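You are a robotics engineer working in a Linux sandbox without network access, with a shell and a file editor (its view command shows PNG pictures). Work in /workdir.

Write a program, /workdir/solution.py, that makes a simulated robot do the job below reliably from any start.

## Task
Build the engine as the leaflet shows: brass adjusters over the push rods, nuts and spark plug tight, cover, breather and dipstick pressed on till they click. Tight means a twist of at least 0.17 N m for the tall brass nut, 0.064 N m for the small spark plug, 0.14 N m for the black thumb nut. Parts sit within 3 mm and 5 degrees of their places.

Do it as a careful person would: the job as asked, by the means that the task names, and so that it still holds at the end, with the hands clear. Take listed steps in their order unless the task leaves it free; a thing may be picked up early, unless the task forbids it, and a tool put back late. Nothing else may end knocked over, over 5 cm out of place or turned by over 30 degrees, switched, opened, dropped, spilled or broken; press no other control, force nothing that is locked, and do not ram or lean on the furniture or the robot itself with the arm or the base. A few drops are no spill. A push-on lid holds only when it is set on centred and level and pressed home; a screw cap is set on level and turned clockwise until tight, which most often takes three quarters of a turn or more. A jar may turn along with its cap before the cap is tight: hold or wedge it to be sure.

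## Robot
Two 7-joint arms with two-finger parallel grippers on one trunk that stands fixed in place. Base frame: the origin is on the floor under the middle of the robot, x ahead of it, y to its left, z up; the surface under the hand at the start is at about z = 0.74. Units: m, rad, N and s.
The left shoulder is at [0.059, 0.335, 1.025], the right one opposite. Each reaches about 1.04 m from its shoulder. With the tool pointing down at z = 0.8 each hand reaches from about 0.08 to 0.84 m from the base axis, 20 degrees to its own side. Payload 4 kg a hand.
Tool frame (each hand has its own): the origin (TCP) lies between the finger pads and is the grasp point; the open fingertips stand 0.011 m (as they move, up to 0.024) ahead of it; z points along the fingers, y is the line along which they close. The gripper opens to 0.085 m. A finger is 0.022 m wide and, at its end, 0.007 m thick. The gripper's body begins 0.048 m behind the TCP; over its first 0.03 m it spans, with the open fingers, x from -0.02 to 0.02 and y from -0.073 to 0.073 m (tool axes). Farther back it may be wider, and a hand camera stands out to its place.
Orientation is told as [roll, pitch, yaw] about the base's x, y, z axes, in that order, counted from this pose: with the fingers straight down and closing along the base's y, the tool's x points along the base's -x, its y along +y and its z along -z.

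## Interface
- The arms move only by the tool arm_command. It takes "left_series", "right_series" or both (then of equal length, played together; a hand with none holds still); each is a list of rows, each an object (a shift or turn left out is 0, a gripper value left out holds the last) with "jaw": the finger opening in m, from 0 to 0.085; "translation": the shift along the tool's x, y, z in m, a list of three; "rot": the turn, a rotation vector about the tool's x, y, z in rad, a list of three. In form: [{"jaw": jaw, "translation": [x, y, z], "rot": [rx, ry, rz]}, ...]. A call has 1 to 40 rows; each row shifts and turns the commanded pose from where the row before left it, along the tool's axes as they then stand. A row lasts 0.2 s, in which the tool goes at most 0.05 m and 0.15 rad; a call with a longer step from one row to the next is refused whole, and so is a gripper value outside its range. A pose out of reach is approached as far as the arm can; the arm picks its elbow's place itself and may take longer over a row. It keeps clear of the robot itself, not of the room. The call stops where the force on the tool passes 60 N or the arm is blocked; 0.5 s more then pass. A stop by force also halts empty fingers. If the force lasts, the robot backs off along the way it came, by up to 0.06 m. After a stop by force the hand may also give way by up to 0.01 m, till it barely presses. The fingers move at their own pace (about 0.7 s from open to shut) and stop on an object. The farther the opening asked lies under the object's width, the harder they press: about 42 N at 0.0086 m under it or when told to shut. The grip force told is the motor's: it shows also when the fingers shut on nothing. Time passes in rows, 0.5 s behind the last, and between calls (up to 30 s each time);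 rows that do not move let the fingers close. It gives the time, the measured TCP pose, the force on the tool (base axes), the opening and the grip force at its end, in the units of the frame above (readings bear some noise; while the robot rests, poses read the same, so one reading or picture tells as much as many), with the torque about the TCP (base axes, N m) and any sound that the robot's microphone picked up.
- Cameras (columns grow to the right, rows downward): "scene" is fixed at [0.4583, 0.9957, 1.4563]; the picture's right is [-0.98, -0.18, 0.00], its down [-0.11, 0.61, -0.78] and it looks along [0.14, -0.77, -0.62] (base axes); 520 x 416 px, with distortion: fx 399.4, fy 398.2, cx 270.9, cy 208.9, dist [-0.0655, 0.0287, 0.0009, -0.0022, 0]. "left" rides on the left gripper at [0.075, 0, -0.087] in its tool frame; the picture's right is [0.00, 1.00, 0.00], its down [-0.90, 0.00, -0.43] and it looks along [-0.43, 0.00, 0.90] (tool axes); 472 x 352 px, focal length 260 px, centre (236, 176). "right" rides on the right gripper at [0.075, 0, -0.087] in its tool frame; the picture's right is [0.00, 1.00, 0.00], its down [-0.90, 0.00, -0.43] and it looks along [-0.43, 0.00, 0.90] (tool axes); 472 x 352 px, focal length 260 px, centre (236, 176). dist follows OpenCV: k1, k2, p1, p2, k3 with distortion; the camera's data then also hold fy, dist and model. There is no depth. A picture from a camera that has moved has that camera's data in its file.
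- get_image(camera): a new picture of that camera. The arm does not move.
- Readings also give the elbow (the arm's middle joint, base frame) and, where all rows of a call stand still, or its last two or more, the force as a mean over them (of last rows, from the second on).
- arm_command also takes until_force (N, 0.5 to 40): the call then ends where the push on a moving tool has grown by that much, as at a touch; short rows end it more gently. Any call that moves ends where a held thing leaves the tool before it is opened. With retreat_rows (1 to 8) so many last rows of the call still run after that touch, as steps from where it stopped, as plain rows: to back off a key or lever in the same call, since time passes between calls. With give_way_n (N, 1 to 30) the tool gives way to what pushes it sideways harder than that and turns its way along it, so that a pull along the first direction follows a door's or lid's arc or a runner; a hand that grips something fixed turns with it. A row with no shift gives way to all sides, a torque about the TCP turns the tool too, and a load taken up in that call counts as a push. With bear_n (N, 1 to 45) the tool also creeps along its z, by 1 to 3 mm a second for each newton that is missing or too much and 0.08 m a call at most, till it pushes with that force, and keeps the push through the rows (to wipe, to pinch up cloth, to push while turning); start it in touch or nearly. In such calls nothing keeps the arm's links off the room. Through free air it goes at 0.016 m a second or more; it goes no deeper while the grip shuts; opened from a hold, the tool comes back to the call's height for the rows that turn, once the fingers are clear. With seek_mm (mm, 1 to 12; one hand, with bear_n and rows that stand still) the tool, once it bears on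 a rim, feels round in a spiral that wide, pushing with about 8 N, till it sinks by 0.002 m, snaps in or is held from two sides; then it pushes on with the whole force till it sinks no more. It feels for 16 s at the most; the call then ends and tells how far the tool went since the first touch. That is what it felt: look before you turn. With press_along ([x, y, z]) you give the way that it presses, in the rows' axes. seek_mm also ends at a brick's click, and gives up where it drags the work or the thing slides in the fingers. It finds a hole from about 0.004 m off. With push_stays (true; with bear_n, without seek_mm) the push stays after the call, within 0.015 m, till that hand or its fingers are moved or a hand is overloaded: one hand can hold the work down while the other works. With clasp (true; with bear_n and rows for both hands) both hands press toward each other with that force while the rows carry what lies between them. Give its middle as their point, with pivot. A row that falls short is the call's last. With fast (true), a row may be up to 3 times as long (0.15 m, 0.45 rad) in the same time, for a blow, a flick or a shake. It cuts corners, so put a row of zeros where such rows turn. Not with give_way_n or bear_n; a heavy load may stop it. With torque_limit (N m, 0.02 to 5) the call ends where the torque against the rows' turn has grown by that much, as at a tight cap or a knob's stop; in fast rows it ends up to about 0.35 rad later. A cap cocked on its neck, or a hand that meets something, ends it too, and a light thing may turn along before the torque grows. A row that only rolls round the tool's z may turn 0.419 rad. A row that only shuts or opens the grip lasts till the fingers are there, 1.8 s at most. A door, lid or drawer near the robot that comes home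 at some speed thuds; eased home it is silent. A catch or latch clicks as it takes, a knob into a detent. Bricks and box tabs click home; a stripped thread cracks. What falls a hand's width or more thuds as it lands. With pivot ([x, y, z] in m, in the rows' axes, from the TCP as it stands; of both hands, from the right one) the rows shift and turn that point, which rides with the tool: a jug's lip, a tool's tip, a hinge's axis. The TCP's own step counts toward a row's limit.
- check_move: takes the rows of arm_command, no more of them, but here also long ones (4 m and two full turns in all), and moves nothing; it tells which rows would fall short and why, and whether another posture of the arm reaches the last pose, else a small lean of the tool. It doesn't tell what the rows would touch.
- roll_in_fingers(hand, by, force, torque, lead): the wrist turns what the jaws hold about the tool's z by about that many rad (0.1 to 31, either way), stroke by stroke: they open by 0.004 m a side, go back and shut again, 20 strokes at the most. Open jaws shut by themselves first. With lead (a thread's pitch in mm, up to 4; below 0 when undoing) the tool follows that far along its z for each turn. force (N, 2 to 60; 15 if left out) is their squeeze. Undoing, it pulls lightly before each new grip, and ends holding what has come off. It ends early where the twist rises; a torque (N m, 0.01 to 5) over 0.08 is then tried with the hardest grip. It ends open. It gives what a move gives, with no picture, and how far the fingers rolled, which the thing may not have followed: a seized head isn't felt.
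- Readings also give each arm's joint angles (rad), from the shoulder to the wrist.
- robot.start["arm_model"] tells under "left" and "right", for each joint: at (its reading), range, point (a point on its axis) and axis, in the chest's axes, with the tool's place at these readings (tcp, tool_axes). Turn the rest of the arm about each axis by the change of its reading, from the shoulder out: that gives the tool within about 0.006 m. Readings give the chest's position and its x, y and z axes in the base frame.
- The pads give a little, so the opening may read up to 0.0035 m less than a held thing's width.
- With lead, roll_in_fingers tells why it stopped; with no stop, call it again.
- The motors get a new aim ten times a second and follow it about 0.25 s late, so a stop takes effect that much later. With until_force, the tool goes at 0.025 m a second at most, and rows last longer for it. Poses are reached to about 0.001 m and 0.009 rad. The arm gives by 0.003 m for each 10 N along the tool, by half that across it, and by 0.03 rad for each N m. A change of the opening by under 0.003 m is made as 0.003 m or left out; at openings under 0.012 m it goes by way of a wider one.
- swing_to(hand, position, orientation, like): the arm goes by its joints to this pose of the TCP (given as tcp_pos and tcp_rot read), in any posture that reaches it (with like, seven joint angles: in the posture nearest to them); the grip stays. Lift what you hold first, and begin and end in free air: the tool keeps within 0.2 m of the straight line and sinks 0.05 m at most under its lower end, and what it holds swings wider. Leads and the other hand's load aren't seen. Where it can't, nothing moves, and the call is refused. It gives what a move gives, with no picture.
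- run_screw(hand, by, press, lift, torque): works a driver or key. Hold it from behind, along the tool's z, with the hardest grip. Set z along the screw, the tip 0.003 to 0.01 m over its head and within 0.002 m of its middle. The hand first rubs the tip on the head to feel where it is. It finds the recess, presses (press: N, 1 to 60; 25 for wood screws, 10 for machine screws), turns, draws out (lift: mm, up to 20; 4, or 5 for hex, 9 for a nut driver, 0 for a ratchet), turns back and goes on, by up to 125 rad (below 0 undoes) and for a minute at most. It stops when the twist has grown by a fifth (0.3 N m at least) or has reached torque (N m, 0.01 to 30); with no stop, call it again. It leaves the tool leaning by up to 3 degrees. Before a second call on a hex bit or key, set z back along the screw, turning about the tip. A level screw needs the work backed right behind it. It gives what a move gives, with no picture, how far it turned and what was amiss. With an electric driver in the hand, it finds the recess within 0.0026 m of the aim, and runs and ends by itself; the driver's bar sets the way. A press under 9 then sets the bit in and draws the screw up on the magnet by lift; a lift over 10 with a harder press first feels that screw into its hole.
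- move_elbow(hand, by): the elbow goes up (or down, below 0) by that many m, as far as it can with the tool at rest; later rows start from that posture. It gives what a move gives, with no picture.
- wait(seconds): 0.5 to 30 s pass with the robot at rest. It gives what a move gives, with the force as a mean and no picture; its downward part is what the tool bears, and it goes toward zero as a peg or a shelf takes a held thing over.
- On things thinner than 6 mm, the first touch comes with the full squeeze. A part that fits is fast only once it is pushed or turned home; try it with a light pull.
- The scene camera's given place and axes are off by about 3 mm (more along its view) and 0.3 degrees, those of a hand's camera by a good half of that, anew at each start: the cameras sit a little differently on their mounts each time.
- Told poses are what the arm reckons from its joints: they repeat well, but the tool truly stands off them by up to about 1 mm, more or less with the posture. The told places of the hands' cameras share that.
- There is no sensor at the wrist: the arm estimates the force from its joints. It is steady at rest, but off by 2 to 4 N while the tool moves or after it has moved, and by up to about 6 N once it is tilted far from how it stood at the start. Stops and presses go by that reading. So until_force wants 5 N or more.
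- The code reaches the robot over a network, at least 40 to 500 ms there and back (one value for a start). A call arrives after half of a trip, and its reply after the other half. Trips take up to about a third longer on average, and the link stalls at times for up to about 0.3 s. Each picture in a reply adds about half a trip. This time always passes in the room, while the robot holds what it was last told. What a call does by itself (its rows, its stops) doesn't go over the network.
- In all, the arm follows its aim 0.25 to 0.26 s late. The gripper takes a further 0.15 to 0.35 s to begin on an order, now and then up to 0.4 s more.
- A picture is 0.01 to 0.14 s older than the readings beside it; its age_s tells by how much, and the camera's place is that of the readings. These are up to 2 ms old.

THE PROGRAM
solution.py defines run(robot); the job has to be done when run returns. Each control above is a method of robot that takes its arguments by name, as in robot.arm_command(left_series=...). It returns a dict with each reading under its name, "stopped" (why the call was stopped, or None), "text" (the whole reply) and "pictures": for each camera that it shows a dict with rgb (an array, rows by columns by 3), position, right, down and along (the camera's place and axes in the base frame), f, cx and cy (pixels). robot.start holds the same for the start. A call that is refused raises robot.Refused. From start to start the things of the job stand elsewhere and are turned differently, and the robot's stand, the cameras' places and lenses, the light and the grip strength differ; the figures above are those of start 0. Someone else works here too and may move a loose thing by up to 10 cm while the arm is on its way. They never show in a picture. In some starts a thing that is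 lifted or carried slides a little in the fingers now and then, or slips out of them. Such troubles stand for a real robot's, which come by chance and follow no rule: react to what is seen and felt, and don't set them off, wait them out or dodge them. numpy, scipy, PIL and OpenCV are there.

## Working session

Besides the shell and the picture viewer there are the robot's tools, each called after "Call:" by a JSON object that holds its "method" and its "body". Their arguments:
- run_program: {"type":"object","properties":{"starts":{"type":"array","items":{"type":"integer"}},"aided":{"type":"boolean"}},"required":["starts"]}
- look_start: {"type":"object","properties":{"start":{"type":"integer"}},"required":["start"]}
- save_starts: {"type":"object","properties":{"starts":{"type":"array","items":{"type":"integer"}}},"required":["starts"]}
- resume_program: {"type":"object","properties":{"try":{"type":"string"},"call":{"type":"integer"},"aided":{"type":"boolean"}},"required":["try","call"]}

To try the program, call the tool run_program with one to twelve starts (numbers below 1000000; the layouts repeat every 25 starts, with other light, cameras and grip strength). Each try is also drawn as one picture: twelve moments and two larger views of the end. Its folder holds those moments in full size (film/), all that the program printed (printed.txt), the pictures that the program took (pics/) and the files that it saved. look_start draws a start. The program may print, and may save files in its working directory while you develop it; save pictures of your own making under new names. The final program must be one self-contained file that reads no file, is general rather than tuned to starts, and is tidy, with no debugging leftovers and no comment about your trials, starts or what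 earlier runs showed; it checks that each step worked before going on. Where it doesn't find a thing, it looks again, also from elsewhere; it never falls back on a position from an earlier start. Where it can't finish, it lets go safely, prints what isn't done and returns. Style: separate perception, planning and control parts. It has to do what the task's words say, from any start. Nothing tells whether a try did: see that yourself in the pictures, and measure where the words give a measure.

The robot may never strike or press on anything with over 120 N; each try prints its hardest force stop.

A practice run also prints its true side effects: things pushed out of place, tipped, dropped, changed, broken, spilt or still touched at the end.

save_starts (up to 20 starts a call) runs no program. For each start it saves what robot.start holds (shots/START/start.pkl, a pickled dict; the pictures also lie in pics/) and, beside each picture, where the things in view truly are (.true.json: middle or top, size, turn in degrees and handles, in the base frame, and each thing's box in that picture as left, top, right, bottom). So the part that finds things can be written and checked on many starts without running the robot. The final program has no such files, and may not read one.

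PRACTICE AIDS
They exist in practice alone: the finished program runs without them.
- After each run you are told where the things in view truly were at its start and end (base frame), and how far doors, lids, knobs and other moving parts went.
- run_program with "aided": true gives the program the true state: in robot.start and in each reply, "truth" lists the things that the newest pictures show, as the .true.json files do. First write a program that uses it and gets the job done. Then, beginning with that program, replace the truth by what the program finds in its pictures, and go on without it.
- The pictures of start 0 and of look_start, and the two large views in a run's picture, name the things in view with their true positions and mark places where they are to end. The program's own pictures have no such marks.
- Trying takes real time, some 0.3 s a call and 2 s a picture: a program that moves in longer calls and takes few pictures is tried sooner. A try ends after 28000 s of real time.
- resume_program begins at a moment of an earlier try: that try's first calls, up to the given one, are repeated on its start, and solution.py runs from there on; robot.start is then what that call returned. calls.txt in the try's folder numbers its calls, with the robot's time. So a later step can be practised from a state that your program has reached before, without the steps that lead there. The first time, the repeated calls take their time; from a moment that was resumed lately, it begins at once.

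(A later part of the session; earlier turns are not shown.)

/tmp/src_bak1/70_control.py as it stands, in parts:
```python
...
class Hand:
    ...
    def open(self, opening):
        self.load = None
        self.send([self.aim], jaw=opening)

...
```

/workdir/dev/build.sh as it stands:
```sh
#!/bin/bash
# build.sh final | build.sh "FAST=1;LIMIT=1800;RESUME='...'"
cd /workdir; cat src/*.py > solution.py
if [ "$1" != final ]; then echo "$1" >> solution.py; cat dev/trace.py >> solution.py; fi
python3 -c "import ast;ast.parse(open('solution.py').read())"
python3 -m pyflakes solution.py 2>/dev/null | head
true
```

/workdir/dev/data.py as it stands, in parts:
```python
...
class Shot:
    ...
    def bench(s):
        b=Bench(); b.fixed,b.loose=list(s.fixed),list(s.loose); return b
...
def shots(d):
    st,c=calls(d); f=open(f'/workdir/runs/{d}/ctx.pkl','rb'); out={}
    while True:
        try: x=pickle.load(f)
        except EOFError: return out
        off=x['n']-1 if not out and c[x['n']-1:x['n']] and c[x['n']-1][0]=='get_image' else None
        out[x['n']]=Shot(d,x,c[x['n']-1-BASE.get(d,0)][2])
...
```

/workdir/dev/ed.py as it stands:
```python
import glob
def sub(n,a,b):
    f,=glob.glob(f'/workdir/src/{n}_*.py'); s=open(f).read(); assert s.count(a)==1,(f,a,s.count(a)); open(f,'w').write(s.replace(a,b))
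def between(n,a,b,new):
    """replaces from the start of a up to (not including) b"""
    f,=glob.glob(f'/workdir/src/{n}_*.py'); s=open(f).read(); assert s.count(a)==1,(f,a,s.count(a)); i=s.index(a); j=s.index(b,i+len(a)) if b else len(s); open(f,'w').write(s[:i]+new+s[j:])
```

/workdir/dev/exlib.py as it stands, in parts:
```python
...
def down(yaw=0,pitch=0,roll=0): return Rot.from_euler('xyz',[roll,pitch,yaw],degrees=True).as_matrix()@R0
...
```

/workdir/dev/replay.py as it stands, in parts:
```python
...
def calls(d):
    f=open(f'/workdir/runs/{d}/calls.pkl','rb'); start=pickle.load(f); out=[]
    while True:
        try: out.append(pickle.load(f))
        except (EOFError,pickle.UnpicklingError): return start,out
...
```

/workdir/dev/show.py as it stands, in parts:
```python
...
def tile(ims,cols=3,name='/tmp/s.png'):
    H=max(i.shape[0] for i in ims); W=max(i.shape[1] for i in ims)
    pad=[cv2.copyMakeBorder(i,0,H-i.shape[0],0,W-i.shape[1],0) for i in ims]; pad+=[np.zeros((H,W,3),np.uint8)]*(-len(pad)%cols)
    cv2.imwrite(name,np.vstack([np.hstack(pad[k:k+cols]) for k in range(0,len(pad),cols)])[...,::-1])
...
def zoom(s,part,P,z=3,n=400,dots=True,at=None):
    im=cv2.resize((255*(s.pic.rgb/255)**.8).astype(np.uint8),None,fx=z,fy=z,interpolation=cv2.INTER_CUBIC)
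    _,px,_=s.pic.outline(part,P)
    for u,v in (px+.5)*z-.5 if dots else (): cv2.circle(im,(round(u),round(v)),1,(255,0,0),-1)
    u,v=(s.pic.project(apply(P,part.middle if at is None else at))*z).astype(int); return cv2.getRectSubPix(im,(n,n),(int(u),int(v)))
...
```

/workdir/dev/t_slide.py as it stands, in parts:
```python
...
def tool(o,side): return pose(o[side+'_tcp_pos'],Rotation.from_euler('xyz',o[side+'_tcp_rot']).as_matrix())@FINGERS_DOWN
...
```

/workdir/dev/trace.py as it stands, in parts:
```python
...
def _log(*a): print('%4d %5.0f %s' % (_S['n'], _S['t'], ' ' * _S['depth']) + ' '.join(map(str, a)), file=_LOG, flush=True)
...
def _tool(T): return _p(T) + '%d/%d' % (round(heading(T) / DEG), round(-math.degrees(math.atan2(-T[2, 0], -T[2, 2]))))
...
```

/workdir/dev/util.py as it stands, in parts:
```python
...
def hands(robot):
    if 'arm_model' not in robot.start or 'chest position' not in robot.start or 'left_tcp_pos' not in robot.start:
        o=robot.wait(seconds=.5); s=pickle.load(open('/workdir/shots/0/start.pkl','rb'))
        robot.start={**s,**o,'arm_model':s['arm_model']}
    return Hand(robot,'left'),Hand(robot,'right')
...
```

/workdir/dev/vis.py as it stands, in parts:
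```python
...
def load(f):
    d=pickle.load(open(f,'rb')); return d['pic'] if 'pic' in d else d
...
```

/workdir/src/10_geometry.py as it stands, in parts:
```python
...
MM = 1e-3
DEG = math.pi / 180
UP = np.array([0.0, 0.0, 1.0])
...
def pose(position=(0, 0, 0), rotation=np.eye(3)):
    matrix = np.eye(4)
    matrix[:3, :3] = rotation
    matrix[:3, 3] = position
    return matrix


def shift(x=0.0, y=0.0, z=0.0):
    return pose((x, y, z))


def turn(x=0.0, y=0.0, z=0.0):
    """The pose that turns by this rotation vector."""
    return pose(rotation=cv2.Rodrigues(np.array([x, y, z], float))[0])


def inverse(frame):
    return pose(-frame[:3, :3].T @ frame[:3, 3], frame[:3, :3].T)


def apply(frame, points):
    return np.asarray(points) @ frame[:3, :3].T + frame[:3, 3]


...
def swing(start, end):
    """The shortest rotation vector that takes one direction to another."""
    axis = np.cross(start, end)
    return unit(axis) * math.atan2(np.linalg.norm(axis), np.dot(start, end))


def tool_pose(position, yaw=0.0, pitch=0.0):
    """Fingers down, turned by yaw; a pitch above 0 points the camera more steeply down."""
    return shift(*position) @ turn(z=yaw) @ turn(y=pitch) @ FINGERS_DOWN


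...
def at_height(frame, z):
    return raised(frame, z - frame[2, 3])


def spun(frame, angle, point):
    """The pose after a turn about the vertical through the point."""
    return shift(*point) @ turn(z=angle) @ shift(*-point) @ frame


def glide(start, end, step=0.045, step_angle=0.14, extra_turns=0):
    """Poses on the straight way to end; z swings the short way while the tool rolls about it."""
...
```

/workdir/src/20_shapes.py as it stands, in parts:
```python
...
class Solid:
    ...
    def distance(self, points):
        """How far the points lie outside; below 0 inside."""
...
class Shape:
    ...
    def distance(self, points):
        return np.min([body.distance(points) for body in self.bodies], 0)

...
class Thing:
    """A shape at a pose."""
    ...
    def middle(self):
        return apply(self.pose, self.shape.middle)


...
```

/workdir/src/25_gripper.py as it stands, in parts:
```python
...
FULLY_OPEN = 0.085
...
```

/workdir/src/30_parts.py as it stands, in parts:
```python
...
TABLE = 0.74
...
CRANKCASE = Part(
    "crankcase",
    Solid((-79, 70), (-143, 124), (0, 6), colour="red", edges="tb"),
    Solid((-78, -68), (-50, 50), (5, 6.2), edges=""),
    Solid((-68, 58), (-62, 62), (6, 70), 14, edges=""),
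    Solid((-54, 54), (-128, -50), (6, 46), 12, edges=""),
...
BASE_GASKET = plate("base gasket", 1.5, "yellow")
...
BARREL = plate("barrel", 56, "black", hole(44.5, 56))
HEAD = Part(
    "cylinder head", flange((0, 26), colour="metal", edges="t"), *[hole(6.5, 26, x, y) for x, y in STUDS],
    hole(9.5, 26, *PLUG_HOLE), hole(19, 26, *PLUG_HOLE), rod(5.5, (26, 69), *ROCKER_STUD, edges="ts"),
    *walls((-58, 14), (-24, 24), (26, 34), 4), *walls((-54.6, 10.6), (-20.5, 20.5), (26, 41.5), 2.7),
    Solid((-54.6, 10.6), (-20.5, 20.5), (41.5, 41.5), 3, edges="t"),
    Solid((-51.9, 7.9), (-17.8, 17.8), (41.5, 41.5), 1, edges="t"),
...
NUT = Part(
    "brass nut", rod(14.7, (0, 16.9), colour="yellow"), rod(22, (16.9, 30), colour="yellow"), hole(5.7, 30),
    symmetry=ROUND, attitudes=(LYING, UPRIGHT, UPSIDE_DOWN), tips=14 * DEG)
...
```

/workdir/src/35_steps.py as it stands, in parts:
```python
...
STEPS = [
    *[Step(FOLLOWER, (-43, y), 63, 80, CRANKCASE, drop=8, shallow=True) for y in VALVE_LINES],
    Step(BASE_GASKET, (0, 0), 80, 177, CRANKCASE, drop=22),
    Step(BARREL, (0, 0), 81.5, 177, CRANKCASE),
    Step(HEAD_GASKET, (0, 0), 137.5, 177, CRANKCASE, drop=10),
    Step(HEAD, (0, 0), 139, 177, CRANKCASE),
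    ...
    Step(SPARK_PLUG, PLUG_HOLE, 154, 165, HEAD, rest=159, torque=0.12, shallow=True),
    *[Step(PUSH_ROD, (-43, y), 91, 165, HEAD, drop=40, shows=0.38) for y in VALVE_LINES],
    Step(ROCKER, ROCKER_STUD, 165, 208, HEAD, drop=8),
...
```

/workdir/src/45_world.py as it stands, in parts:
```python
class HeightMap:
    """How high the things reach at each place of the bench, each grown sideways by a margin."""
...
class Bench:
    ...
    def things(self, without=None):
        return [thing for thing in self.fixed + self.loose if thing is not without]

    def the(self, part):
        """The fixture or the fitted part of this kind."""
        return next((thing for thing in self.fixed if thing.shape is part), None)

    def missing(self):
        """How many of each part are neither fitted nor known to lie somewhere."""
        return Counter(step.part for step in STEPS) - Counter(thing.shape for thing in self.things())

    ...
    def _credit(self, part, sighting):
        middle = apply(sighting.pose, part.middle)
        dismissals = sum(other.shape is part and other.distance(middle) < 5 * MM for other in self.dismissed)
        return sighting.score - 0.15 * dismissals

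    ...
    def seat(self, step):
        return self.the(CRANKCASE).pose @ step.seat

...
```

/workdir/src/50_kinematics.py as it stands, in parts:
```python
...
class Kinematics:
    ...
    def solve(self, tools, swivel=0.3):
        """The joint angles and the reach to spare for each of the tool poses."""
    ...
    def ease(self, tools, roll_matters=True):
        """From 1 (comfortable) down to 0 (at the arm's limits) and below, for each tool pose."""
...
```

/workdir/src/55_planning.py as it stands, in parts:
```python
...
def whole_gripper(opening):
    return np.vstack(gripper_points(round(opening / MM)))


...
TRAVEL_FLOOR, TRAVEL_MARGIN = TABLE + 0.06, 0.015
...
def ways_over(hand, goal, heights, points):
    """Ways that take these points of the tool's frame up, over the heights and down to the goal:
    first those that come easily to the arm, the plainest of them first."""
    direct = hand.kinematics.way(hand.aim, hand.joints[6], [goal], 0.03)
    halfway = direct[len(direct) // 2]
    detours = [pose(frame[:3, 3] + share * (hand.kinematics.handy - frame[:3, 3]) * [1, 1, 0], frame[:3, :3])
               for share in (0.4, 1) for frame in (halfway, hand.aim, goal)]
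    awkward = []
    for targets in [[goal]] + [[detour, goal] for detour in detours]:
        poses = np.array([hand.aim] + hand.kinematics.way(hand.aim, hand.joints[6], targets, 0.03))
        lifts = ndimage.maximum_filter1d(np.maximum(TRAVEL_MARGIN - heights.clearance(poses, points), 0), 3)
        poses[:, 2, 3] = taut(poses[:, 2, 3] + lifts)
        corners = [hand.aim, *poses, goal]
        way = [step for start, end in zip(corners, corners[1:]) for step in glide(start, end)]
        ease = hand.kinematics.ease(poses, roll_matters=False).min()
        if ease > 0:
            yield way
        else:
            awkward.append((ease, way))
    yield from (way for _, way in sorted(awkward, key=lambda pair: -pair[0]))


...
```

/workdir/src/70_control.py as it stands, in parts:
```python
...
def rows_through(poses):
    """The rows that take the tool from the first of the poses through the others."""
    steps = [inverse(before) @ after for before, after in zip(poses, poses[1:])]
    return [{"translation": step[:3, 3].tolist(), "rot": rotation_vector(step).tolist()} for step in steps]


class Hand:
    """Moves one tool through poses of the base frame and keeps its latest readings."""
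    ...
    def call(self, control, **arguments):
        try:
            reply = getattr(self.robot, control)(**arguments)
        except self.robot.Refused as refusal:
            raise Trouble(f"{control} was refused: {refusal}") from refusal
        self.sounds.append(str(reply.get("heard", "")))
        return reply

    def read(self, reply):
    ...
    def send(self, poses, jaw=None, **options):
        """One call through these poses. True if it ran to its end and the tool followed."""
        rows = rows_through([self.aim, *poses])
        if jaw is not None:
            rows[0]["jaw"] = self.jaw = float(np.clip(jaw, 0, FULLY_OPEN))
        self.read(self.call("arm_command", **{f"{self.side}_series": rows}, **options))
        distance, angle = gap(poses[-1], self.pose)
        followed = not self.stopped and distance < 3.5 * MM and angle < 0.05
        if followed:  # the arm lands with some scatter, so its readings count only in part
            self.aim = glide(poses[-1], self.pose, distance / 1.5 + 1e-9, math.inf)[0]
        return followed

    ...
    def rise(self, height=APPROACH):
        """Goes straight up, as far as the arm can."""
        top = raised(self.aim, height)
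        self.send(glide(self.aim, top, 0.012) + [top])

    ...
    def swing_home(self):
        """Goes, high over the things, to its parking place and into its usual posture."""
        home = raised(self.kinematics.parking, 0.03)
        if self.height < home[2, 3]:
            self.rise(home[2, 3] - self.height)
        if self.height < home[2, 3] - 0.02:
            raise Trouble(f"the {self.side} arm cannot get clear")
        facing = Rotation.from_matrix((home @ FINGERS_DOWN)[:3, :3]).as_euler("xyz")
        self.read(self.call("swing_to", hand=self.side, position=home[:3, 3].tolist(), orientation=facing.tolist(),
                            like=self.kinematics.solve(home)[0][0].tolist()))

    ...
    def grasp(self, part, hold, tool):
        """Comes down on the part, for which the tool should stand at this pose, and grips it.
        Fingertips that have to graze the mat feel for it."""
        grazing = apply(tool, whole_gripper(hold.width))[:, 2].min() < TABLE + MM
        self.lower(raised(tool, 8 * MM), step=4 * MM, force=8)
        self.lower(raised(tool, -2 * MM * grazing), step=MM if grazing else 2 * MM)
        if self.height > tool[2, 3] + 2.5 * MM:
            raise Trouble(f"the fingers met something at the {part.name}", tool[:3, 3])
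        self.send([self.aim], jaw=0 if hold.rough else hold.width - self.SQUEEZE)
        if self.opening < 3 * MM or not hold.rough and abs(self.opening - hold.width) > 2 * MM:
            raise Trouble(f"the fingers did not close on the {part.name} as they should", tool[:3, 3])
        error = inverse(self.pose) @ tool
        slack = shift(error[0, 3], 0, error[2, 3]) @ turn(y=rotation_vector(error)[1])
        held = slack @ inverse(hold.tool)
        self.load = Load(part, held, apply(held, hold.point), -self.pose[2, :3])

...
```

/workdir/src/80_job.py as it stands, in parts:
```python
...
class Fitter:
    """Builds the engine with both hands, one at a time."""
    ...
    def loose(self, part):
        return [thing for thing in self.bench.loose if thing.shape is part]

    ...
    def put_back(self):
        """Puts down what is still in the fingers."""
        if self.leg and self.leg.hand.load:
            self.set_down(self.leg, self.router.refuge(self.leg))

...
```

```bash
cd /workdir && cat > /tmp/e4.py <<'EOF'
exec(open('/workdir/dev/ed.py').read())
sub(70,'''        Fingertips that have to graze the mat feel for it."""
        grazing = apply(tool, whole_gripper(hold.width))[:, 2].min() < TABLE + MM
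''','''        Fingertips that have to graze what it lies on feel for that."""
        underside = apply(tool @ inverse(hold.tool), part.hull)[:, 2].min()
        grazing = abs(apply(tool, whole_gripper(hold.width))[:, 2].min() - underside) < MM
''')
sub(45,'''        middle = apply(sighting.pose, part.middle)
        dismissals = sum(other.shape is part and other.distance(middle) < 5 * MM for other in self.dismissed)
''','''        x, y, _ = apply(sighting.pose, part.middle)
        dismissals = sum(other.shape is part and other.distance([x, y, other.middle[2]]) < 5 * MM
                         for other in self.dismissed)
''')
sub(10,'''def spun(frame, angle, point):''','''def straightened(tool):
    """The nearest pose with the fingers straight down."""
    return pose(tool[:3, 3], (turn(*swing(tool[:3, 2], -UP)) @ tool)[:3, :3])


def spun(frame, angle, point):''')
sub(55,'''    awkward = []
    for targets in [[goal]] + [[detour, goal] for detour in detours]:
''','''    upright, awkward = [straightened(hand.aim), straightened(goal)], []
    for stops in ([], *([detour] for detour in detours), upright):
        targets = [*stops, goal]
''')
sub(70,'''        if self.height < home[2, 3]:
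            self.rise(home[2, 3] - self.height)
        if self.height < home[2, 3] - 0.02:
            raise''','''        if self.height < home[2, 3]:
            self.rise(home[2, 3] - self.height)
        if self.height < home[2, 3] - 0.02:
            self.send(glide(self.aim, straightened(at_height(self.aim, home[2, 3]))))
        if self.height < home[2, 3] - 0.02:
            raise''')
sub(35,'shows=0.38','shows=0.35')
EOF
python3 /tmp/e4.py; cat > dev/drops.py <<'EOF'
# practice: let each kind of part go once on its way, as a slip would
import random as _rn
_rng = _rn.Random(DROPS); _D = {'left': None, 'done': Counter()}
Fitter.ROUNDS = 7
_g0, _s0, _f0 = Hand.grasp, Hand.send, Fitter.fit
def _grasp(h, part, hold, tool):
    _g0(h, part, hold, tool); _D['left'] = None
    if _D['done'][part] < (2 if part is NUT else 1) and part.name not in globals().get('SPARE', ()): _D['left'] = _rng.randint(*globals().get('WHEN', (6, 26)))
def _send(h, poses, jaw=None, **options):
    k = _D['left']
    if not h.load or k is None or options or jaw is not None: return _s0(h, poses, jaw, **options)
    if k >= len(poses) - 1 and not (len(poses) > 3 and _sys._getframe(2).f_code.co_name == '_fly'):
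        _D['left'] = max(k - len(poses), 0); return _s0(h, poses, jaw, **options)
    k = min(k, len(poses) - 2); _D['left'] = None; _D['done'][h.load.shape] += 1
    rows = rows_through([h.aim, *poses[:k + 4]]); rows[k]['jaw'] = h.jaw = min(h.opening + 6 * MM, FULLY_OPEN)
    _log('DROP', h.load.shape.name, _tool(poses[k]))
    h.read(h.call('arm_command', **{h.side + '_series': rows}))
    raise RuntimeError('no drop')
def _fit2(f, step):
    try: _f0(f, step)
    except Trouble as e:
        _log('GIVEN UP', e); print('GIVEN UP', e)
        if step.part in (BARREL, HEAD): raise
        with suppress(Trouble): f.put_back()
        for t in f.loose(step.part)[:1]:
            if len(f.loose(step.part)) >= sum(s.part is step.part for s in f.to_do): f.bench.loose.remove(t); f.bench.fixed.append(t)
        if sum(t.shape is step.part for t in f.bench.fixed) < sum(s.part is step.part for s in STEPS[:len(STEPS) - len(f.to_do) + 1]): f.bench.fixed.append(Thing(step.part, f.bench.seat(step)))
        f.sought = f.bench.missing()
Hand.grasp, Hand.send, Fitter.fit = _grasp, _send, _fit2
EOF
cat > /tmp/v.py <<'EOF'
exec(open('/workdir/dev/show.py').read())
np.set_printoptions(precision=2)
st,c=calls('039_start110')
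class R: Refused=KeyError; start=st
f=Fitter(R()); h=f.hands[1]; h.read(c[346][2])
s=shots('039_start110')[342]; things=[t for t in s.bench().things() if np.linalg.norm(t.middle[:2]-[.659,.177])>.01]
goal=tool_pose((.4,.1177,.81),90*DEG,-15*DEG)
for w in ways_over(h,goal,HeightMap(things,TRAVEL_MARGIN,TRAVEL_FLOOR),whole_gripper(.022)): print(len(w),'%.2f'%h.kinematics.ease(w,False).min(),end='; ')
for x in (.42,.35,.3,.25):
    P=tool_pose((x,.68,1.0),150*DEG); print('\n',x,h.kinematics.ease(P),h.kinematics.solve(P)[0],end='')
print(); print([ (p['position'],) for k,p in st['pictures'].items() if k=='scene'])
EOF
python3 /tmp/v.py; for s in 103 105 108; do python3 -c "
import pickle;st=pickle.load(open('/workdir/runs/039_start$s/calls.pkl','rb'));print(st['pictures']['scene']['position'])"; done
```

```text
17 0.47; 17 -0.61; 20 -0.61; 16 -0.62; 16 -0.62; 19 -0.62; 18 -0.62; 16 -0.63; 
 0.42 [1.] [[-1.08  0.54 -0.53  1.35  0.27  1.32  1.08]]
 0.35 [1.] [[-1.3   0.44 -0.63  1.53  0.27  1.26  1.16]]
 0.3 [0.96] [[-1.47  0.39 -0.71  1.63  0.26  1.23  1.23]]
 0.25 [0.67] [[-1.67  0.34 -0.81  1.71  0.26  1.2   1.32]]
[(array([0.25, 1.21, 1.71]),)]
[0.1968 0.7007 1.8088]
[0.3881 0.6861 1.776 ]
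[0.4373 0.8494 1.623 ]
```

```bash
cd /workdir && sed -i 's/_rn.Random(DROPS)/_rn.Random()/; s/^import random as _rn/import random as _rn, sys as _sys/' dev/drops.py && dev/build.sh "FAST=1;DROPS=1;LIMIT=4500"
```

```text
(no output)
```

Call:
{"method": "run_program", "body": {"starts": [102,104,107,109], "aided": true}}

```text
start 102: the program ran to its end; ended at 1383 s after 665 calls; force stops 0; side effects: none; picture: runs/040_start102/film.png
truly, at the start (base frame, m): cam follower middle [0.511, -0.269, 0.754], turned 109.0 degrees; push rod middle [0.75, -0.291, 0.791], turned -90.0 degrees; cam follower middle [0.803, -0.062, 0.754], turned -166.0 degrees; push rod middle [0.75, -0.333, 0.791], turned -90.0 degrees; yellow base gasket middle [0.75, 0.282, 0.753], turned -88.0 degrees; cylinder barrel middle [0.549, 0.309, 0.768], turned 88.0 degrees; copper head gasket middle [0.75, 0.418, 0.753], turned -93.0 degrees; finned cylinder head middle [0.558, 0.472, 0.774], turned -98.0 degrees; rocker assembly middle [0.551, -0.158, 0.756], turned 129.0 degrees; tall brass nut middle [0.545, -0.404, 0.751], turned 136.0 degrees; tall brass nut middle [0.524, -0.062, 0.751], turned 5.0 degrees; tall brass nut middle [0.487, -0.121, 0.751], turned -4.0 degrees; tall brass nut middle [0.683, -0.317, 0.751], turned 153.0 degrees; small spark plug middle [0.75, -0.249, 0.78], turned -90.0 degrees; black thumb nut middle [0.592, -0.302, 0.747], turned 74.0 degrees; red rocker cover middle [0.902, -0.37, 0.762], turned -19.0 degrees
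truly, at the end (base frame, m): push rod middle [0.75, -0.291, 0.791], turned -90.0 degrees; push rod middle [0.75, -0.333, 0.791], turned -90.0 degrees; yellow base gasket middle [0.411, -0.002, 0.741], turned -90.0 degrees; cylinder barrel middle [0.419, -0.001, 0.769], turned -90.0 degrees; copper head gasket middle [0.75, 0.418, 0.753], turned -93.0 degrees; finned cylinder head middle [0.558, 0.472, 0.774], turned -98.0 degrees; tall brass nut middle [0.545, -0.404, 0.751], turned 136.0 degrees; tall brass nut middle [0.524, -0.062, 0.751], turned 5.0 degrees; tall brass nut middle [0.683, -0.317, 0.751], turned 153.0 degrees; small spark plug middle [0.75, -0.249, 0.78], turned -90.0 degrees; black thumb nut middle [0.592, -0.302, 0.747], turned 74.0 degrees; red rocker cover middle [0.902, -0.37, 0.762], turned -19.0 degrees; blue breather middle [0.691, -0.146, 0.754], turned -107.0 degrees
cam follower: the cam follower slipped out
base gasket: the base gasket slipped out
barrel: the barrel slipped out
barrel: the barrel finds no way in
barrel: the barrel finds no way in
barrel: the barrel finds no way in
barrel: the barrel finds no way in
barrel: the barrel finds no way in
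barrel: the barrel finds no way in
GIVEN UP the barrel could not be fitted
Stopped: the barrel could not be fitted. Not done: barrel, head gasket, cylinder head, brass nut, brass nut, brass nut, brass nut, spark plug, push rod, push rod, rocker, thumb nut, rocker cover, dipstick, breather.

start 104: the program ran to its end; ended at 3448 s after 1895 calls; force stops 0; side effects: te cover is still touched; picture: runs/040_start104/film.png
truly, at the start (base frame, m): cam follower middle [0.657, -0.052, 0.754], turned -143.0 degrees; push rod middle [0.75, -0.191, 0.791], turned -90.0 degrees; cam follower middle [0.485, -0.022, 0.754], turned -90.0 degrees; push rod middle [0.75, -0.233, 0.791], turned -90.0 degrees; yellow base gasket middle [0.75, 0.382, 0.753], turned -88.0 degrees; cylinder barrel middle [0.599, 0.353, 0.768], turned -153.0 degrees; copper head gasket middle [0.755, 0.525, 0.753], turned -93.0 degrees; finned cylinder head middle [0.6, 0.548, 0.774], turned -123.0 degrees; rocker assembly middle [0.579, -0.128, 0.756], turned -141.0 degrees; tall brass nut middle [0.792, 0.093, 0.751], turned 41.0 degrees; tall brass nut middle [0.365, -0.12, 0.751], turned 131.0 degrees; tall brass nut middle [0.436, -0.323, 0.751], turned 62.0 degrees; tall brass nut middle [0.623, -0.281, 0.751], turned -129.0 degrees; small spark plug middle [0.75, -0.149, 0.78], turned -90.0 degrees; black thumb nut middle [0.449, 0.09, 0.747], turned -152.0 degrees; red rocker cover middle [0.514, -0.215, 0.762], turned -164.0 degrees
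truly, at the end (base frame, m): cam follower middle [0.368, 0.237, 0.746], turned -36.0 degrees; push rod middle [0.577, 0.161, 0.877], turned -90.0 degrees; yellow base gasket middle [0.764, 0.199, 0.741], turned -66.0 degrees; cylinder barrel middle [0.613, 0.15, 0.848], turned -90.0 degrees; copper head gasket middle [0.613, 0.149, 0.877], turned -90.0 degrees; finned cylinder head middle [0.613, 0.15, 0.912], turned -90.0 degrees; rocker assembly middle [0.598, 0.151, 0.919], turned -90.0 degrees; tall brass nut middle [0.689, 0.147, 0.756], turned 82.0 degrees; tall brass nut middle [0.405, -0.296, 0.751], turned -151.0 degrees; tall brass nut middle [0.65, 0.19, 0.926], turned -165.0 degrees; tall brass nut middle [0.59, 0.11, 0.926], turned -90.0 degrees; small spark plug middle [0.65, 0.151, 0.931], turned 105.0 degrees; black thumb nut middle [0.399, 0.057, 0.751], turned -30.0 degrees; red rocker cover middle [0.596, 0.15, 0.971], turned -90.0 degrees; blue breather middle [0.439, -0.035, 0.754], turned 100.0 degrees; yellow dipstick middle [0.908, -0.081, 0.749], turned 49.0 degrees
el: the barrel slipped out
head gasket: the head gasket slipped out
cylinder head: the cylinder head slipped out
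brass nut: the brass nut slipped out
brass nut: the brass nut slipped out
brass nut: the brass nut is not where it was
brass nut: the brass nut is not where it was
brass nut: the brass nut is not where it was
brass nut: the brass nut is not where it was
brass nut: the fingers met something at the brass nut
brass nut: the brass nut is not where it was
brass nut: the brass nut is not where it was
GIVEN UP the brass nut could not be fitted
brass nut: no brass nut is in sight and within reach
brass nut: no brass nut is in sight and within reach
brass nut: the brass nut is not where it was
brass nut: the brass nut is not where it was
brass nut: the brass nut is not where it was
brass nut: the brass nut is not where it was
brass nut: the brass nut is not where it was
GIVEN UP the brass nut could not be fitted
spark plug: the spark plug slipped out
spark plug: no spark plug is in sight and within reach
push rod: the push rod slipped out
push rod: no push rod is in sight and within reach
push rod: the push rod is not where it was
push rod: the breather slipped out
push rod: no push rod is in sight and within reach
push rod: the fingers met something at the push rod
push rod: no push rod is in sight and within reach
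GIVEN UP the push rod could not be fitted
rocker: the rocker slipped out
thumb nut: the thumb nut finds no way in
thumb nut: the thumb nut finds no way in
thumb nut: the thumb nut finds no way in
thumb nut: the thumb nut finds no way in
thumb nut: the thumb nut does not sit in the fingers as it should
thumb nut: the thumb nut finds no way in
thumb nut: the thumb nut finds no way in
GIVEN UP the thumb nut could not be fitted
rocker cover: the rocker cover slipped out
rocker cover: the rocker cover finds no way in
rocker cover: the rocker cover finds no way in
rocker cover: the rocker cover finds no way in
rocker cover: the rocker cover finds no way in
^^^^^^^^^^^^^^^^^^^^^^^^^^^^^^^
  File "solution.py", line 1621, in call
    reply = getattr(self.robot, control)(**arguments)
  File "solution.py", line 2198, in call
    if not globals().get('REPLAY') and (_S['n'] > 2500 or _tm.time() - _S['t0'] > globals().get('LIMIT', 3300)): raise RuntimeError('dev cap reached')
                                                                                                                 ^^^^^^^^^^^^^^^^^^^^^^^^^^^^^^^^^^^^^
RuntimeError: dev cap reached

start 107: the program ran to its end; ended at 1854 s after 986 calls; force stops 0; side effects: te barrel is still touched; picture: runs/040_start107/film.png
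truly, at the start (base frame, m): cam follower middle [0.804, -0.272, 0.754], turned 62.0 degrees; push rod middle [0.7, -0.241, 0.791], turned -90.0 degrees; cam follower middle [0.523, -0.248, 0.754], turned -83.0 degrees; push rod middle [0.7, -0.283, 0.791], turned -90.0 degrees; yellow base gasket middle [0.7, 0.332, 0.753], turned -88.0 degrees; cylinder barrel middle [0.531, 0.346, 0.768], turned 126.0 degrees; copper head gasket middle [0.698, 0.472, 0.753], turned -95.0 degrees; finned cylinder head middle [0.347, 0.384, 0.774], turned 156.0 degrees; rocker assembly middle [0.471, -0.018, 0.756], turned 65.0 degrees; tall brass nut middle [0.596, -0.179, 0.751], turned 61.0 degrees; tall brass nut middle [0.593, -0.435, 0.751], turned -81.0 degrees; tall brass nut middle [0.368, -0.042, 0.751], turned 168.0 degrees; tall brass nut middle [0.728, -0.019, 0.751], turned -157.0 degrees; small spark plug middle [0.7, -0.199, 0.78], turned -90.0 degrees; black thumb nut middle [0.723, 0.079, 0.747], turned -130.0 degrees; red rocker cover middle [0.539, -0.362, 0.762], turned 174.0 degrees
truly, at the end (base frame, m): cam follower middle [0.542, 0.103, 0.826], turned 0.0 degrees; push rod middle [0.7, -0.241, 0.791], turned -90.0 degrees; cam follower middle [0.527, 0.089, 0.817], turned -1.0 degrees; push rod middle [0.7, -0.283, 0.791], turned -90.0 degrees; yellow base gasket middle [0.379, 0.062, 0.781], turned -120.0 degrees; cylinder barrel middle [0.379, 0.062, 0.809], turned 60.0 degrees; copper head gasket middle [0.698, 0.472, 0.753], turned -95.0 degrees; finned cylinder head middle [0.347, 0.384, 0.774], turned 156.0 degrees; rocker assembly middle [0.471, -0.018, 0.756], turned 65.0 degrees; tall brass nut middle [0.596, -0.179, 0.751], turned 61.0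 degrees; tall brass nut middle [0.593, -0.435, 0.751], turned -81.0 degrees; tall brass nut middle [0.368, -0.042, 0.751], turned 168.0 degrees; tall brass nut middle [0.728, -0.019, 0.751], turned -157.0 degrees; small spark plug middle [0.7, -0.199, 0.78], turned -90.0 degrees; black thumb nut middle [0.723, 0.079, 0.747], turned -130.0 degrees; red rocker cover middle [0.539, -0.362, 0.762], turned 174.0 degrees
cam follower: the cam follower slipped out
cam follower: the cam follower finds no way in
cam follower: the cam follower finds no way in
cam follower: the cam follower finds no way in
base gasket: the base gasket slipped out
barrel: the barrel slipped out
barrel: the barrel finds no way in
barrel: the barrel finds no way in
barrel: the barrel finds no way in
barrel: the barrel finds no way in
barrel: the barrel finds no way in
barrel: the barrel finds no way in
GIVEN UP the barrel could not be fitted
Stopped: the barrel could not be fitted. Not done: barrel, head gasket, cylinder head, brass nut, brass nut, brass nut, brass nut, spark plug, push rod, push rod, rocker, thumb nut, rocker cover, dipstick, breather.
^^^^^^^^^^^^^^^^^^^^^^^^^^^^^^^
  File "solution.py", line 1621, in call
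    reply = getattr(self.robot, control)(**arguments)
  File "solution.py", line 2198, in call
    if not globals().get('REPLAY') and (_S['n'] > 2500 or _tm.time() - _S['t0'] > globals().get('LIMIT', 3300)): raise RuntimeError('dev cap reached')
                                                                                                                 ^^^^^^^^^^^^^^^^^^^^^^^^^^^^^^^^^^^^^
RuntimeError: dev cap reached

start 109: the program ran to its end; ended at 1405 s after 828 calls; force stops 0; side effects: none; picture: runs/040_start109/film.png
truly, at the start (base frame, m): cam follower middle [0.534, -0.295, 0.754], turned 150.0 degrees; push rod middle [0.7, -0.241, 0.791], turned -90.0 degrees; cam follower middle [0.735, 0.132, 0.754], turned 99.0 degrees; push rod middle [0.7, -0.283, 0.791], turned -90.0 degrees; yellow base gasket middle [0.695, 0.334, 0.753], turned -89.0 degrees; cylinder barrel middle [0.489, 0.338, 0.768], turned 96.0 degrees; copper head gasket middle [0.694, 0.461, 0.753], turned -93.0 degrees; finned cylinder head middle [0.461, 0.477, 0.774], turned 168.0 degrees; rocker assembly middle [0.533, -0.411, 0.756], turned -73.0 degrees; tall brass nut middle [0.621, -0.13, 0.751], turned -146.0 degrees; tall brass nut middle [0.805, -0.064, 0.751], turned 103.0 degrees; tall brass nut middle [0.824, -0.28, 0.751], turned -38.0 degrees; tall brass nut middle [0.657, -0.191, 0.751], turned 111.0 degrees; small spark plug middle [0.7, -0.199, 0.78], turned -90.0 degrees; black thumb nut middle [0.436, -0.04, 0.747], turned -6.0 degrees; red rocker cover middle [0.647, -0.46, 0.762], turned -19.0 degrees
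truly, at the end (base frame, m): push rod middle [0.7, -0.283, 0.791], turned -90.0 degrees; yellow base gasket middle [0.588, 0.084, 0.868], turned -90.0 degrees; cylinder barrel middle [0.4, 0.06, 0.768], turned 90.0 degrees; copper head gasket middle [0.694, 0.461, 0.753], turned -93.0 degrees; finned cylinder head middle [0.463, 0.479, 0.774], turned 167.0 degrees; rocker assembly middle [0.533, -0.411, 0.756], turned -73.0 degrees; tall brass nut middle [0.621, -0.13, 0.751], turned -146.0 degrees; tall brass nut middle [0.805, -0.064, 0.751], turned 103.0 degrees; tall brass nut middle [0.824, -0.28, 0.751], turned -38.0 degrees; tall brass nut middle [0.657, -0.191, 0.751], turned 111.0 degrees; small spark plug middle [0.7, -0.199, 0.78], turned -90.0 degrees; red rocker cover middle [0.647, -0.46, 0.762], turned -19.0 degrees; blue breather middle [0.555, -0.241, 0.754], turned 11.0 degrees; yellow dipstick middle [0.726, -0.028, 0.749], turned 131.0 degrees
cam follower: the cam follower slipped out
base gasket: the base gasket slipped out
base gasket: no base gasket is in sight and within reach
base gasket: no base gasket is in sight and within reach
base gasket: the base gasket is not where it was
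base gasket: no base gasket is in sight and within reach
base gasket: no base gasket is in sight and within reach
base gasket: no base gasket is in sight and within reach
GIVEN UP the base gasket could not be fitted
barrel: the barrel slipped out
barrel: the barrel is not where it was
barrel: the barrel finds no way in
barrel: the barrel finds no way in
barrel: the barrel finds no way in
barrel: the barrel finds no way in
barrel: the barrel finds no way in
GIVEN UP the barrel could not be fitted
Stopped: the barrel could not be fitted. Not done: barrel, head gasket, cylinder head, brass nut, brass nut, brass nut, brass nut, spark plug, push rod, push rod, rocker, thumb nut, rocker cover, dipstick, breather.
```

```bash
cd /workdir; f() { grep -v "_tap\|drift\|refine\|  ! \|is_in_place -> False\|pick_up " | cut -c1-190; }; sed -n '/===== 2 /,$p' runs/040_start102/log.txt | f | head -48
```

```text
  90   207 fit ===== 2 base gasket
  90   207   choose -> base gasket left [701.8 280.4 770.5]92/0 > [564.4 50.0 860.5]90/0 final c0.5 w9 p6,6
  95   220   review -> base gasket lead 0.25 moved [-0.5 -0.2  0. ] 0deg score 0.92 T[-0.1 -0.2 -0.2] tilt 0/0
  98   224    review -> base gasket lead 1.00 moved [0.1 0.  0. ] 0deg score 0.92 T[-0.1 -0.2 -0.2] tilt 0/0
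 102   233    grasp -> w 8.7 off [-0.2 -0.1 -0.0](-0.2 -0.0 0.1)
 103   235   insert 
 104   235     DROP base gasket [564.4 50.2 947.5]90/0
 105   240     TROUBLE in _fly Trouble the base gasket slipped out
 106   240   sight_at -> base gasket 0.75 (0.56/1.00) off [0.0 0.5 1.1](-0.3 0.1 -0.4) T[ 0.1  0.8 -5.1] tilt 7/0
 106   240  is_in_place -> True
 106   240 fit ===== 3 barrel
 106   240   choose -> barrel left [567.4 308.8 802.0]-91/0 > [593.5 50.1 883.5]90/0 final c0.6 w15 p6,6
 109   247   review -> barrel lead 0.30 moved [0.4 0.6 0. ] 0deg score 0.90 T[-0.7  0.9  0. ] tilt 0/0
 112   251    review -> barrel lead 1.00 moved [ 0.  -0.5  0. ] 0deg score 0.88 T[-0.7  0.4  0. ] tilt 0/0
 116   260    grasp -> w 14.9 off [-0.6 -0.2 -0.3](-0.2 0.1 0.2)
 117   262   insert 
 118   262     DROP barrel [567.5 308.8 877.6]-91/0
 119   264     TROUBLE in _fly Trouble the barrel slipped out
 124   279   take_stock [553.1 283.  740. ] ['barrel']
 124   279    search -> barrel [578.5 316.8 740.0] tilt 0 T[0.  0.5 0. ] tilt 0/0
 124   279   choose -> barrel left [599.5 300.7 802.0]-127/0 > [593.5 50.1 883.5]90/0 final c0.5 w15 p6,6
 129   294   review -> barrel lead 0.25 moved [-0.4 -0.4  0. ] 0deg score 0.91 T[-0.4  0.2  0. ] tilt 0/0
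 132   298    review -> barrel lead 1.00 moved [-0.  0.  0.] 0deg score 0.91 T[-0.4  0.2  0. ] tilt 0/0
 136   307    grasp -> w 14.9 off [-0.3 -0.2 0.4](-0.0 0.1 0.3)
 137   309   insert 
 140   315    sight_load -> 0.77/1.00 mid [-0.2  0.  -0.2] turn [ 0.  0. -0.] T[0.  0.2 0.2] tilt 0/0
 140   315    ease_in mouth [593.2 50.0 978.4]90/0 depth 95.5
 145   336     _feel_for_hole first [  0.2   0.3 -83.7]
 207   455    ease_in -> False at [0.8 0.2] rel bottom 11.5
 207   455    TROUBLE in insert Trouble the barrel finds no way in
 207   455  set_down [427.0 0.0 740.0](0.0 0.0 0.0)
 214   472   choose -> barrel right [400.5 0.0 802.0]-90/0 > [593.5 50.1 883.5]-90/0 final c0.6 w15 p6,6
 219   486   review -> barrel lead 0.29 moved [-0.7 -0.8  0. ] 0deg score 0.90 T[ 0.3  0.2 -1. ] tilt 0/0
 222   490    review -> barrel lead 1.00 moved [ 0.2 -0.4  0. ] 0deg score 0.86 T[ 0.5 -0.2 -1. ] tilt 0/0
 226   498    grasp -> w 15.2 off [-0.3 0.5 -0.1](-0.2 -0.2 0.2)
 227   501   insert 
 230   504    sight_load -> 0.66/0.88 mid [-0.2  0.  -0.5] turn [-0.  0.  0.] T[-0.2  0.7 -1.1] tilt 0/0
 230   504    ease_in mouth [592.9 50.6 978.5]-90/0 depth 95.5
 235   526     _feel_for_hole first [  0.8  -0.4 -84.9]
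 297   638    ease_in -> False at [0.2 0.1] rel bottom 11.4
 297   638    TROUBLE in insert Trouble the barrel finds no way in
 297   638  set_down [427.0 0.0 740.0](0.0 0.0 0.0)
 304   655   choose -> barrel left [400.5 0.0 802.0]-90/0 > [593.5 50.1 883.5]-90/0 final c2.3 w15 p6,6
 309   669   review -> barrel lead 0.29 moved [-1.3  0.7  0. ] 0deg score 0.90 T[-0.3 -0.3  0. ] tilt 0/0
 312   674    review -> barrel lead 1.00 moved [0.1 0.1 0. ] 0deg score 0.83 T[-0.2 -0.1  0. ] tilt 0/0
 316   683    grasp -> w 15.2 off [-0.4 -0.1 0.1](0.1 0.2 -0.0)
 317   685   insert 
 320   688    sight_load -> 0.66/0.88 mid [-0.3  0.  -0.1] turn [-0.  0.  0.] T[0.3 0.1 0.3] tilt 0/0
```

View /workdir/runs/040_start102/film.png

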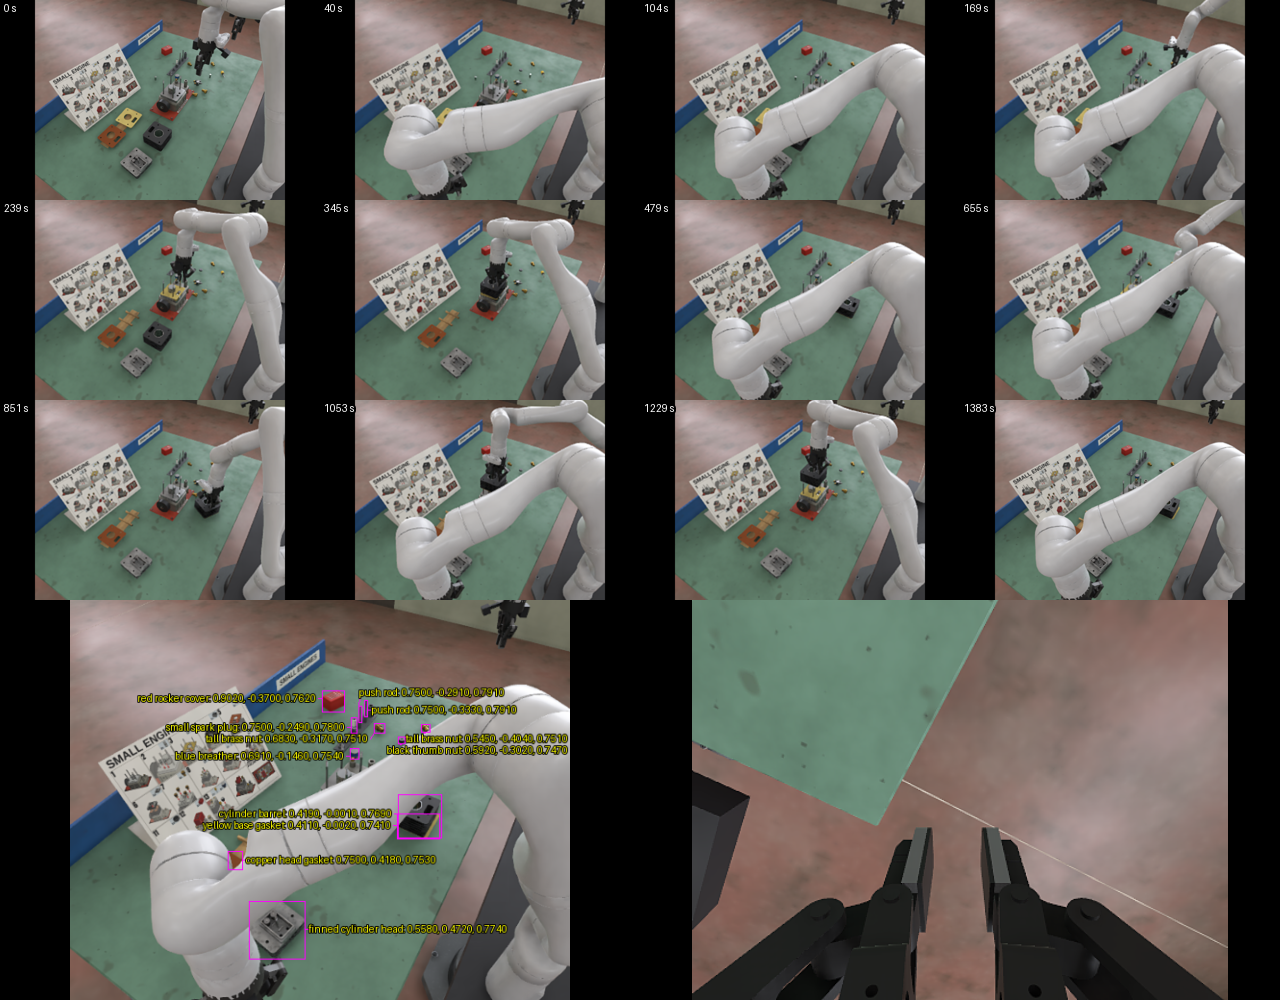

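```bash
cd /workdir && f() { grep -v "_tap\|drift\|refine\|  ! \|is_in_place -> False\|pick_up "| cut -c1-170; }; sed -n '/===== 0 /,/===== 2 /p' runs/040_start102/log.txt | f | grep -v "choose\|insert"; echo; sed -n '/===== 0 /,/===== 3 /p' runs/040_start107/log.txt | f | grep -v "choose\|insert\|grasp\|lead 1.00\|ease_in mouth"; cat > /tmp/v.py <<'EOF'
exec(open('/workdir/dev/show.py').read())
S=shots('040_start102'); ims=[]
for n,s in S.items():
    if s.stack[0]=='is_in_place' and n<110 or n in (140,230):
        b=s.bench(); P=b.the(CRANKCASE).pose; im=zoom(s,BASE_GASKET,P@shift(z=.08),z=2,n=420,dots=False); cv2.putText(im,str(n),(3,18),0,.6,(255,255,0),1); ims.append(im)
        print(n,[(t['name'][:10],np.round(np.array(t['centre'])*1e3).tolist(),t['tilt'],t['yaw']) for t in s.truth if ('follower' in t['name'] or 'base g' in t['name']) and t['centre'][2]>.8])
tile(ims,3)
EOF
python3 /tmp/v.py
```

```text
  48   129 fit ===== 0 cam follower
  53   142   review -> cam follower lead 1.00 moved [-0.  0.  0.] 0deg score 0.88 T[0.7 0.2 0. ] tilt 0/0
  56   146    review -> cam follower lead 1.00 moved [ 0.4 -0.1  0. ] 0deg score 0.60 T[1.1 0.1 0. ] tilt 0/0
  60   154    grasp -> w 12.1 off [0.2 -0.4 0.6](-0.2 0.0 0.1)
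  62   156     DROP cam follower [569.3 58.4 869.3]-165/30
  63   161     TROUBLE in _fly Trouble the cam follower slipped out
  64   161   sight_at -> cam follower 0.61 (0.38/0.98) off [-1.7 0.4 0.7](-0.0 -0.1 -0.0) T[  0.3  -0.1 -14.3] tilt 39/0
  64   161  is_in_place -> True
  64   161 fit ===== 1 cam follower
  68   168   review -> cam follower lead 1.00 moved [-0.4  0.6  0. ] 0deg score 0.53 T[0.4 0.8 0. ] tilt 0/0
  71   172    review -> cam follower lead 1.00 moved [ 1.4 -0.5  0. ] 0deg score 0.61 T[1.8 0.2 0. ] tilt 0/0
  75   181    grasp -> w 12.1 off [0.1 0.3 -1.0](-0.1 -0.0 0.0)
  79   188    sight_load -> 0.44/1.00 mid [-0.2 -0.  -0.1] turn [-0.  0. -0.] T[ 0.2 -1.4  0. ] tilt 0/0
  84   197    gauge -> rim off 0.0
  84   197    ease_in mouth [577.1 38.9 860.8]105/0 depth 15.8
  87   203    ease_in -> True at [ 0.1 -0.2] rel bottom -0.1
  90   207   sight_at -> cam follower 0.82 (0.68/1.00) off [-0.1 -0.4 -0.4](0.1 -0.0 0.0) T[-0.  -0.8 -0.4] tilt 1/0
  90   207  is_in_place -> True
  90   207 fit ===== 2 base gasket

  48   126 fit ===== 0 cam follower
  62   152     DROP cam follower [518.4 110.5 870.3]-180/30
  63   158     TROUBLE in _fly Trouble the cam follower slipped out
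  64   158   sight_at -> cam follower 0.52 (0.27/1.00) off [-0.0 -0.2 -0.2](0.0 0.0 0.0) T[-0.3 11.3 -9.2] tilt 90/0
  64   158  is_in_place -> True
  64   158 fit ===== 1 cam follower
  79   184    sight_load -> 0.49/1.00 mid [-0.1 -0.  -0. ] turn [ 0.  0. -0.] T[0.1 0.2 0.1] tilt 0/0
  84   191    gauge -> rim off 11.2
  88   196     _feel_for_hole first [-0.   0.6  0.3]
 150   306    ease_in -> False at [ 1.4 -1.5] rel bottom 15.1
 150   306  set_down [440.0 -140.0 740.0](0.0 0.0 0.0)
 173   353    sight_load -> 0.47/1.00 mid [-0.2 -0.  -0.1] turn [-0.  0. -0.] T[-0.1 -1.4 -0.3] tilt 1/0
 178   361    gauge -> rim off 10.7
 181   365     _feel_for_hole first [0.1 0.2 1.2]
 243   475    ease_in -> False at [1.3 0.2] rel bottom 16.3
 243   475  set_down [380.0 60.0 740.0](0.0 0.0 0.0)
 266   522    sight_load -> 0.57/1.00 mid [-1.  -0.   0.1] turn [-0.  0.  0.] T[-0.3 -0.8 -1.1] tilt 1/0
 270   528    gauge -> rim off 10.9
 274   533     _feel_for_hole first [0.5 0.3 0. ]
 336   642    ease_in -> False at [-1.3  0.9] rel bottom 14.5
 336   642  set_down [380.0 60.0 740.0](0.0 0.0 0.0)
 358   688    sight_load -> 0.52/1.00 mid [-0.2 -0.  -0. ] turn [ 0. -0. -0.] T[-0.2 -0.1 -0.8] tilt 0/0
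 363   695    gauge -> rim off 11.2
 367   701     _feel_for_hole first [-0.3 -0.2 -1.2]
 372   711    ease_in -> True at [ 0.4 -0.1] rel bottom 0.9
 375   714   sight_at -> cam follower 0.63 (0.40/1.00) off [0.2 0.1 -0.2](-0.0 -0.0 0.0) T[-0.1  0.6 -0.2] tilt 1/0
 375   714  is_in_place -> True
 375   714 fit ===== 2 base gasket
 379   720   review -> base gasket lead 0.24 moved [0.1 1.3 0. ] 0deg score 0.94 T[-0.4  0.  -0.2] tilt 0/0
 388   734     DROP base gasket [514.1 99.9 947.8]-90/0
 389   739     TROUBLE in _fly Trouble the base gasket slipped out
 390   739   sight_at -> base gasket 0.00 (0.57/0.00) off [0.8 -0.3 -2.1](-0.1 0.2 -0.3) T[  0.5  -0.2 -10.3] tilt 9/0
 393   747   sight_at -> base gasket 0.67 (0.47/0.95) off [0.6 0.1 -1.1](-0.0 0.0 -0.5) T[ 0.3  0.2 -9.4] tilt 9/0
 393   747  is_in_place -> True
 393   747 fit ===== 3 barrel
64 [('cam follow', [575.0, 61.0, 832.0], 39, -178.0)]
90 [('cam follow', [577.0, 40.0, 817.0], 1, 20.0), ('cam follow', [569.0, 67.0, 826.0], 90, -105.0)]
106 [('cam follow', [577.0, 40.0, 817.0], 1, 20.0), ('cam follow', [569.0, 67.0, 826.0], 90, -105.0), ('yellow bas', [613.0, 50.0, 827.0], 7, -90.0)]
140 [('cam follow', [577.0, 40.0, 817.0], 1, 20.0), ('cam follow', [569.0, 67.0, 826.0], 90, -105.0), ('yellow bas', [613.0, 50.0, 827.0], 7, -90.0)]
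230 [('cam follow', [577.0, 40.0, 817.0], 1, 20.0), ('cam follow', [569.0, 67.0, 826.0], 90, -105.0), ('yellow bas', [613.0, 50.0, 930.0], 0, -91.0)]
```

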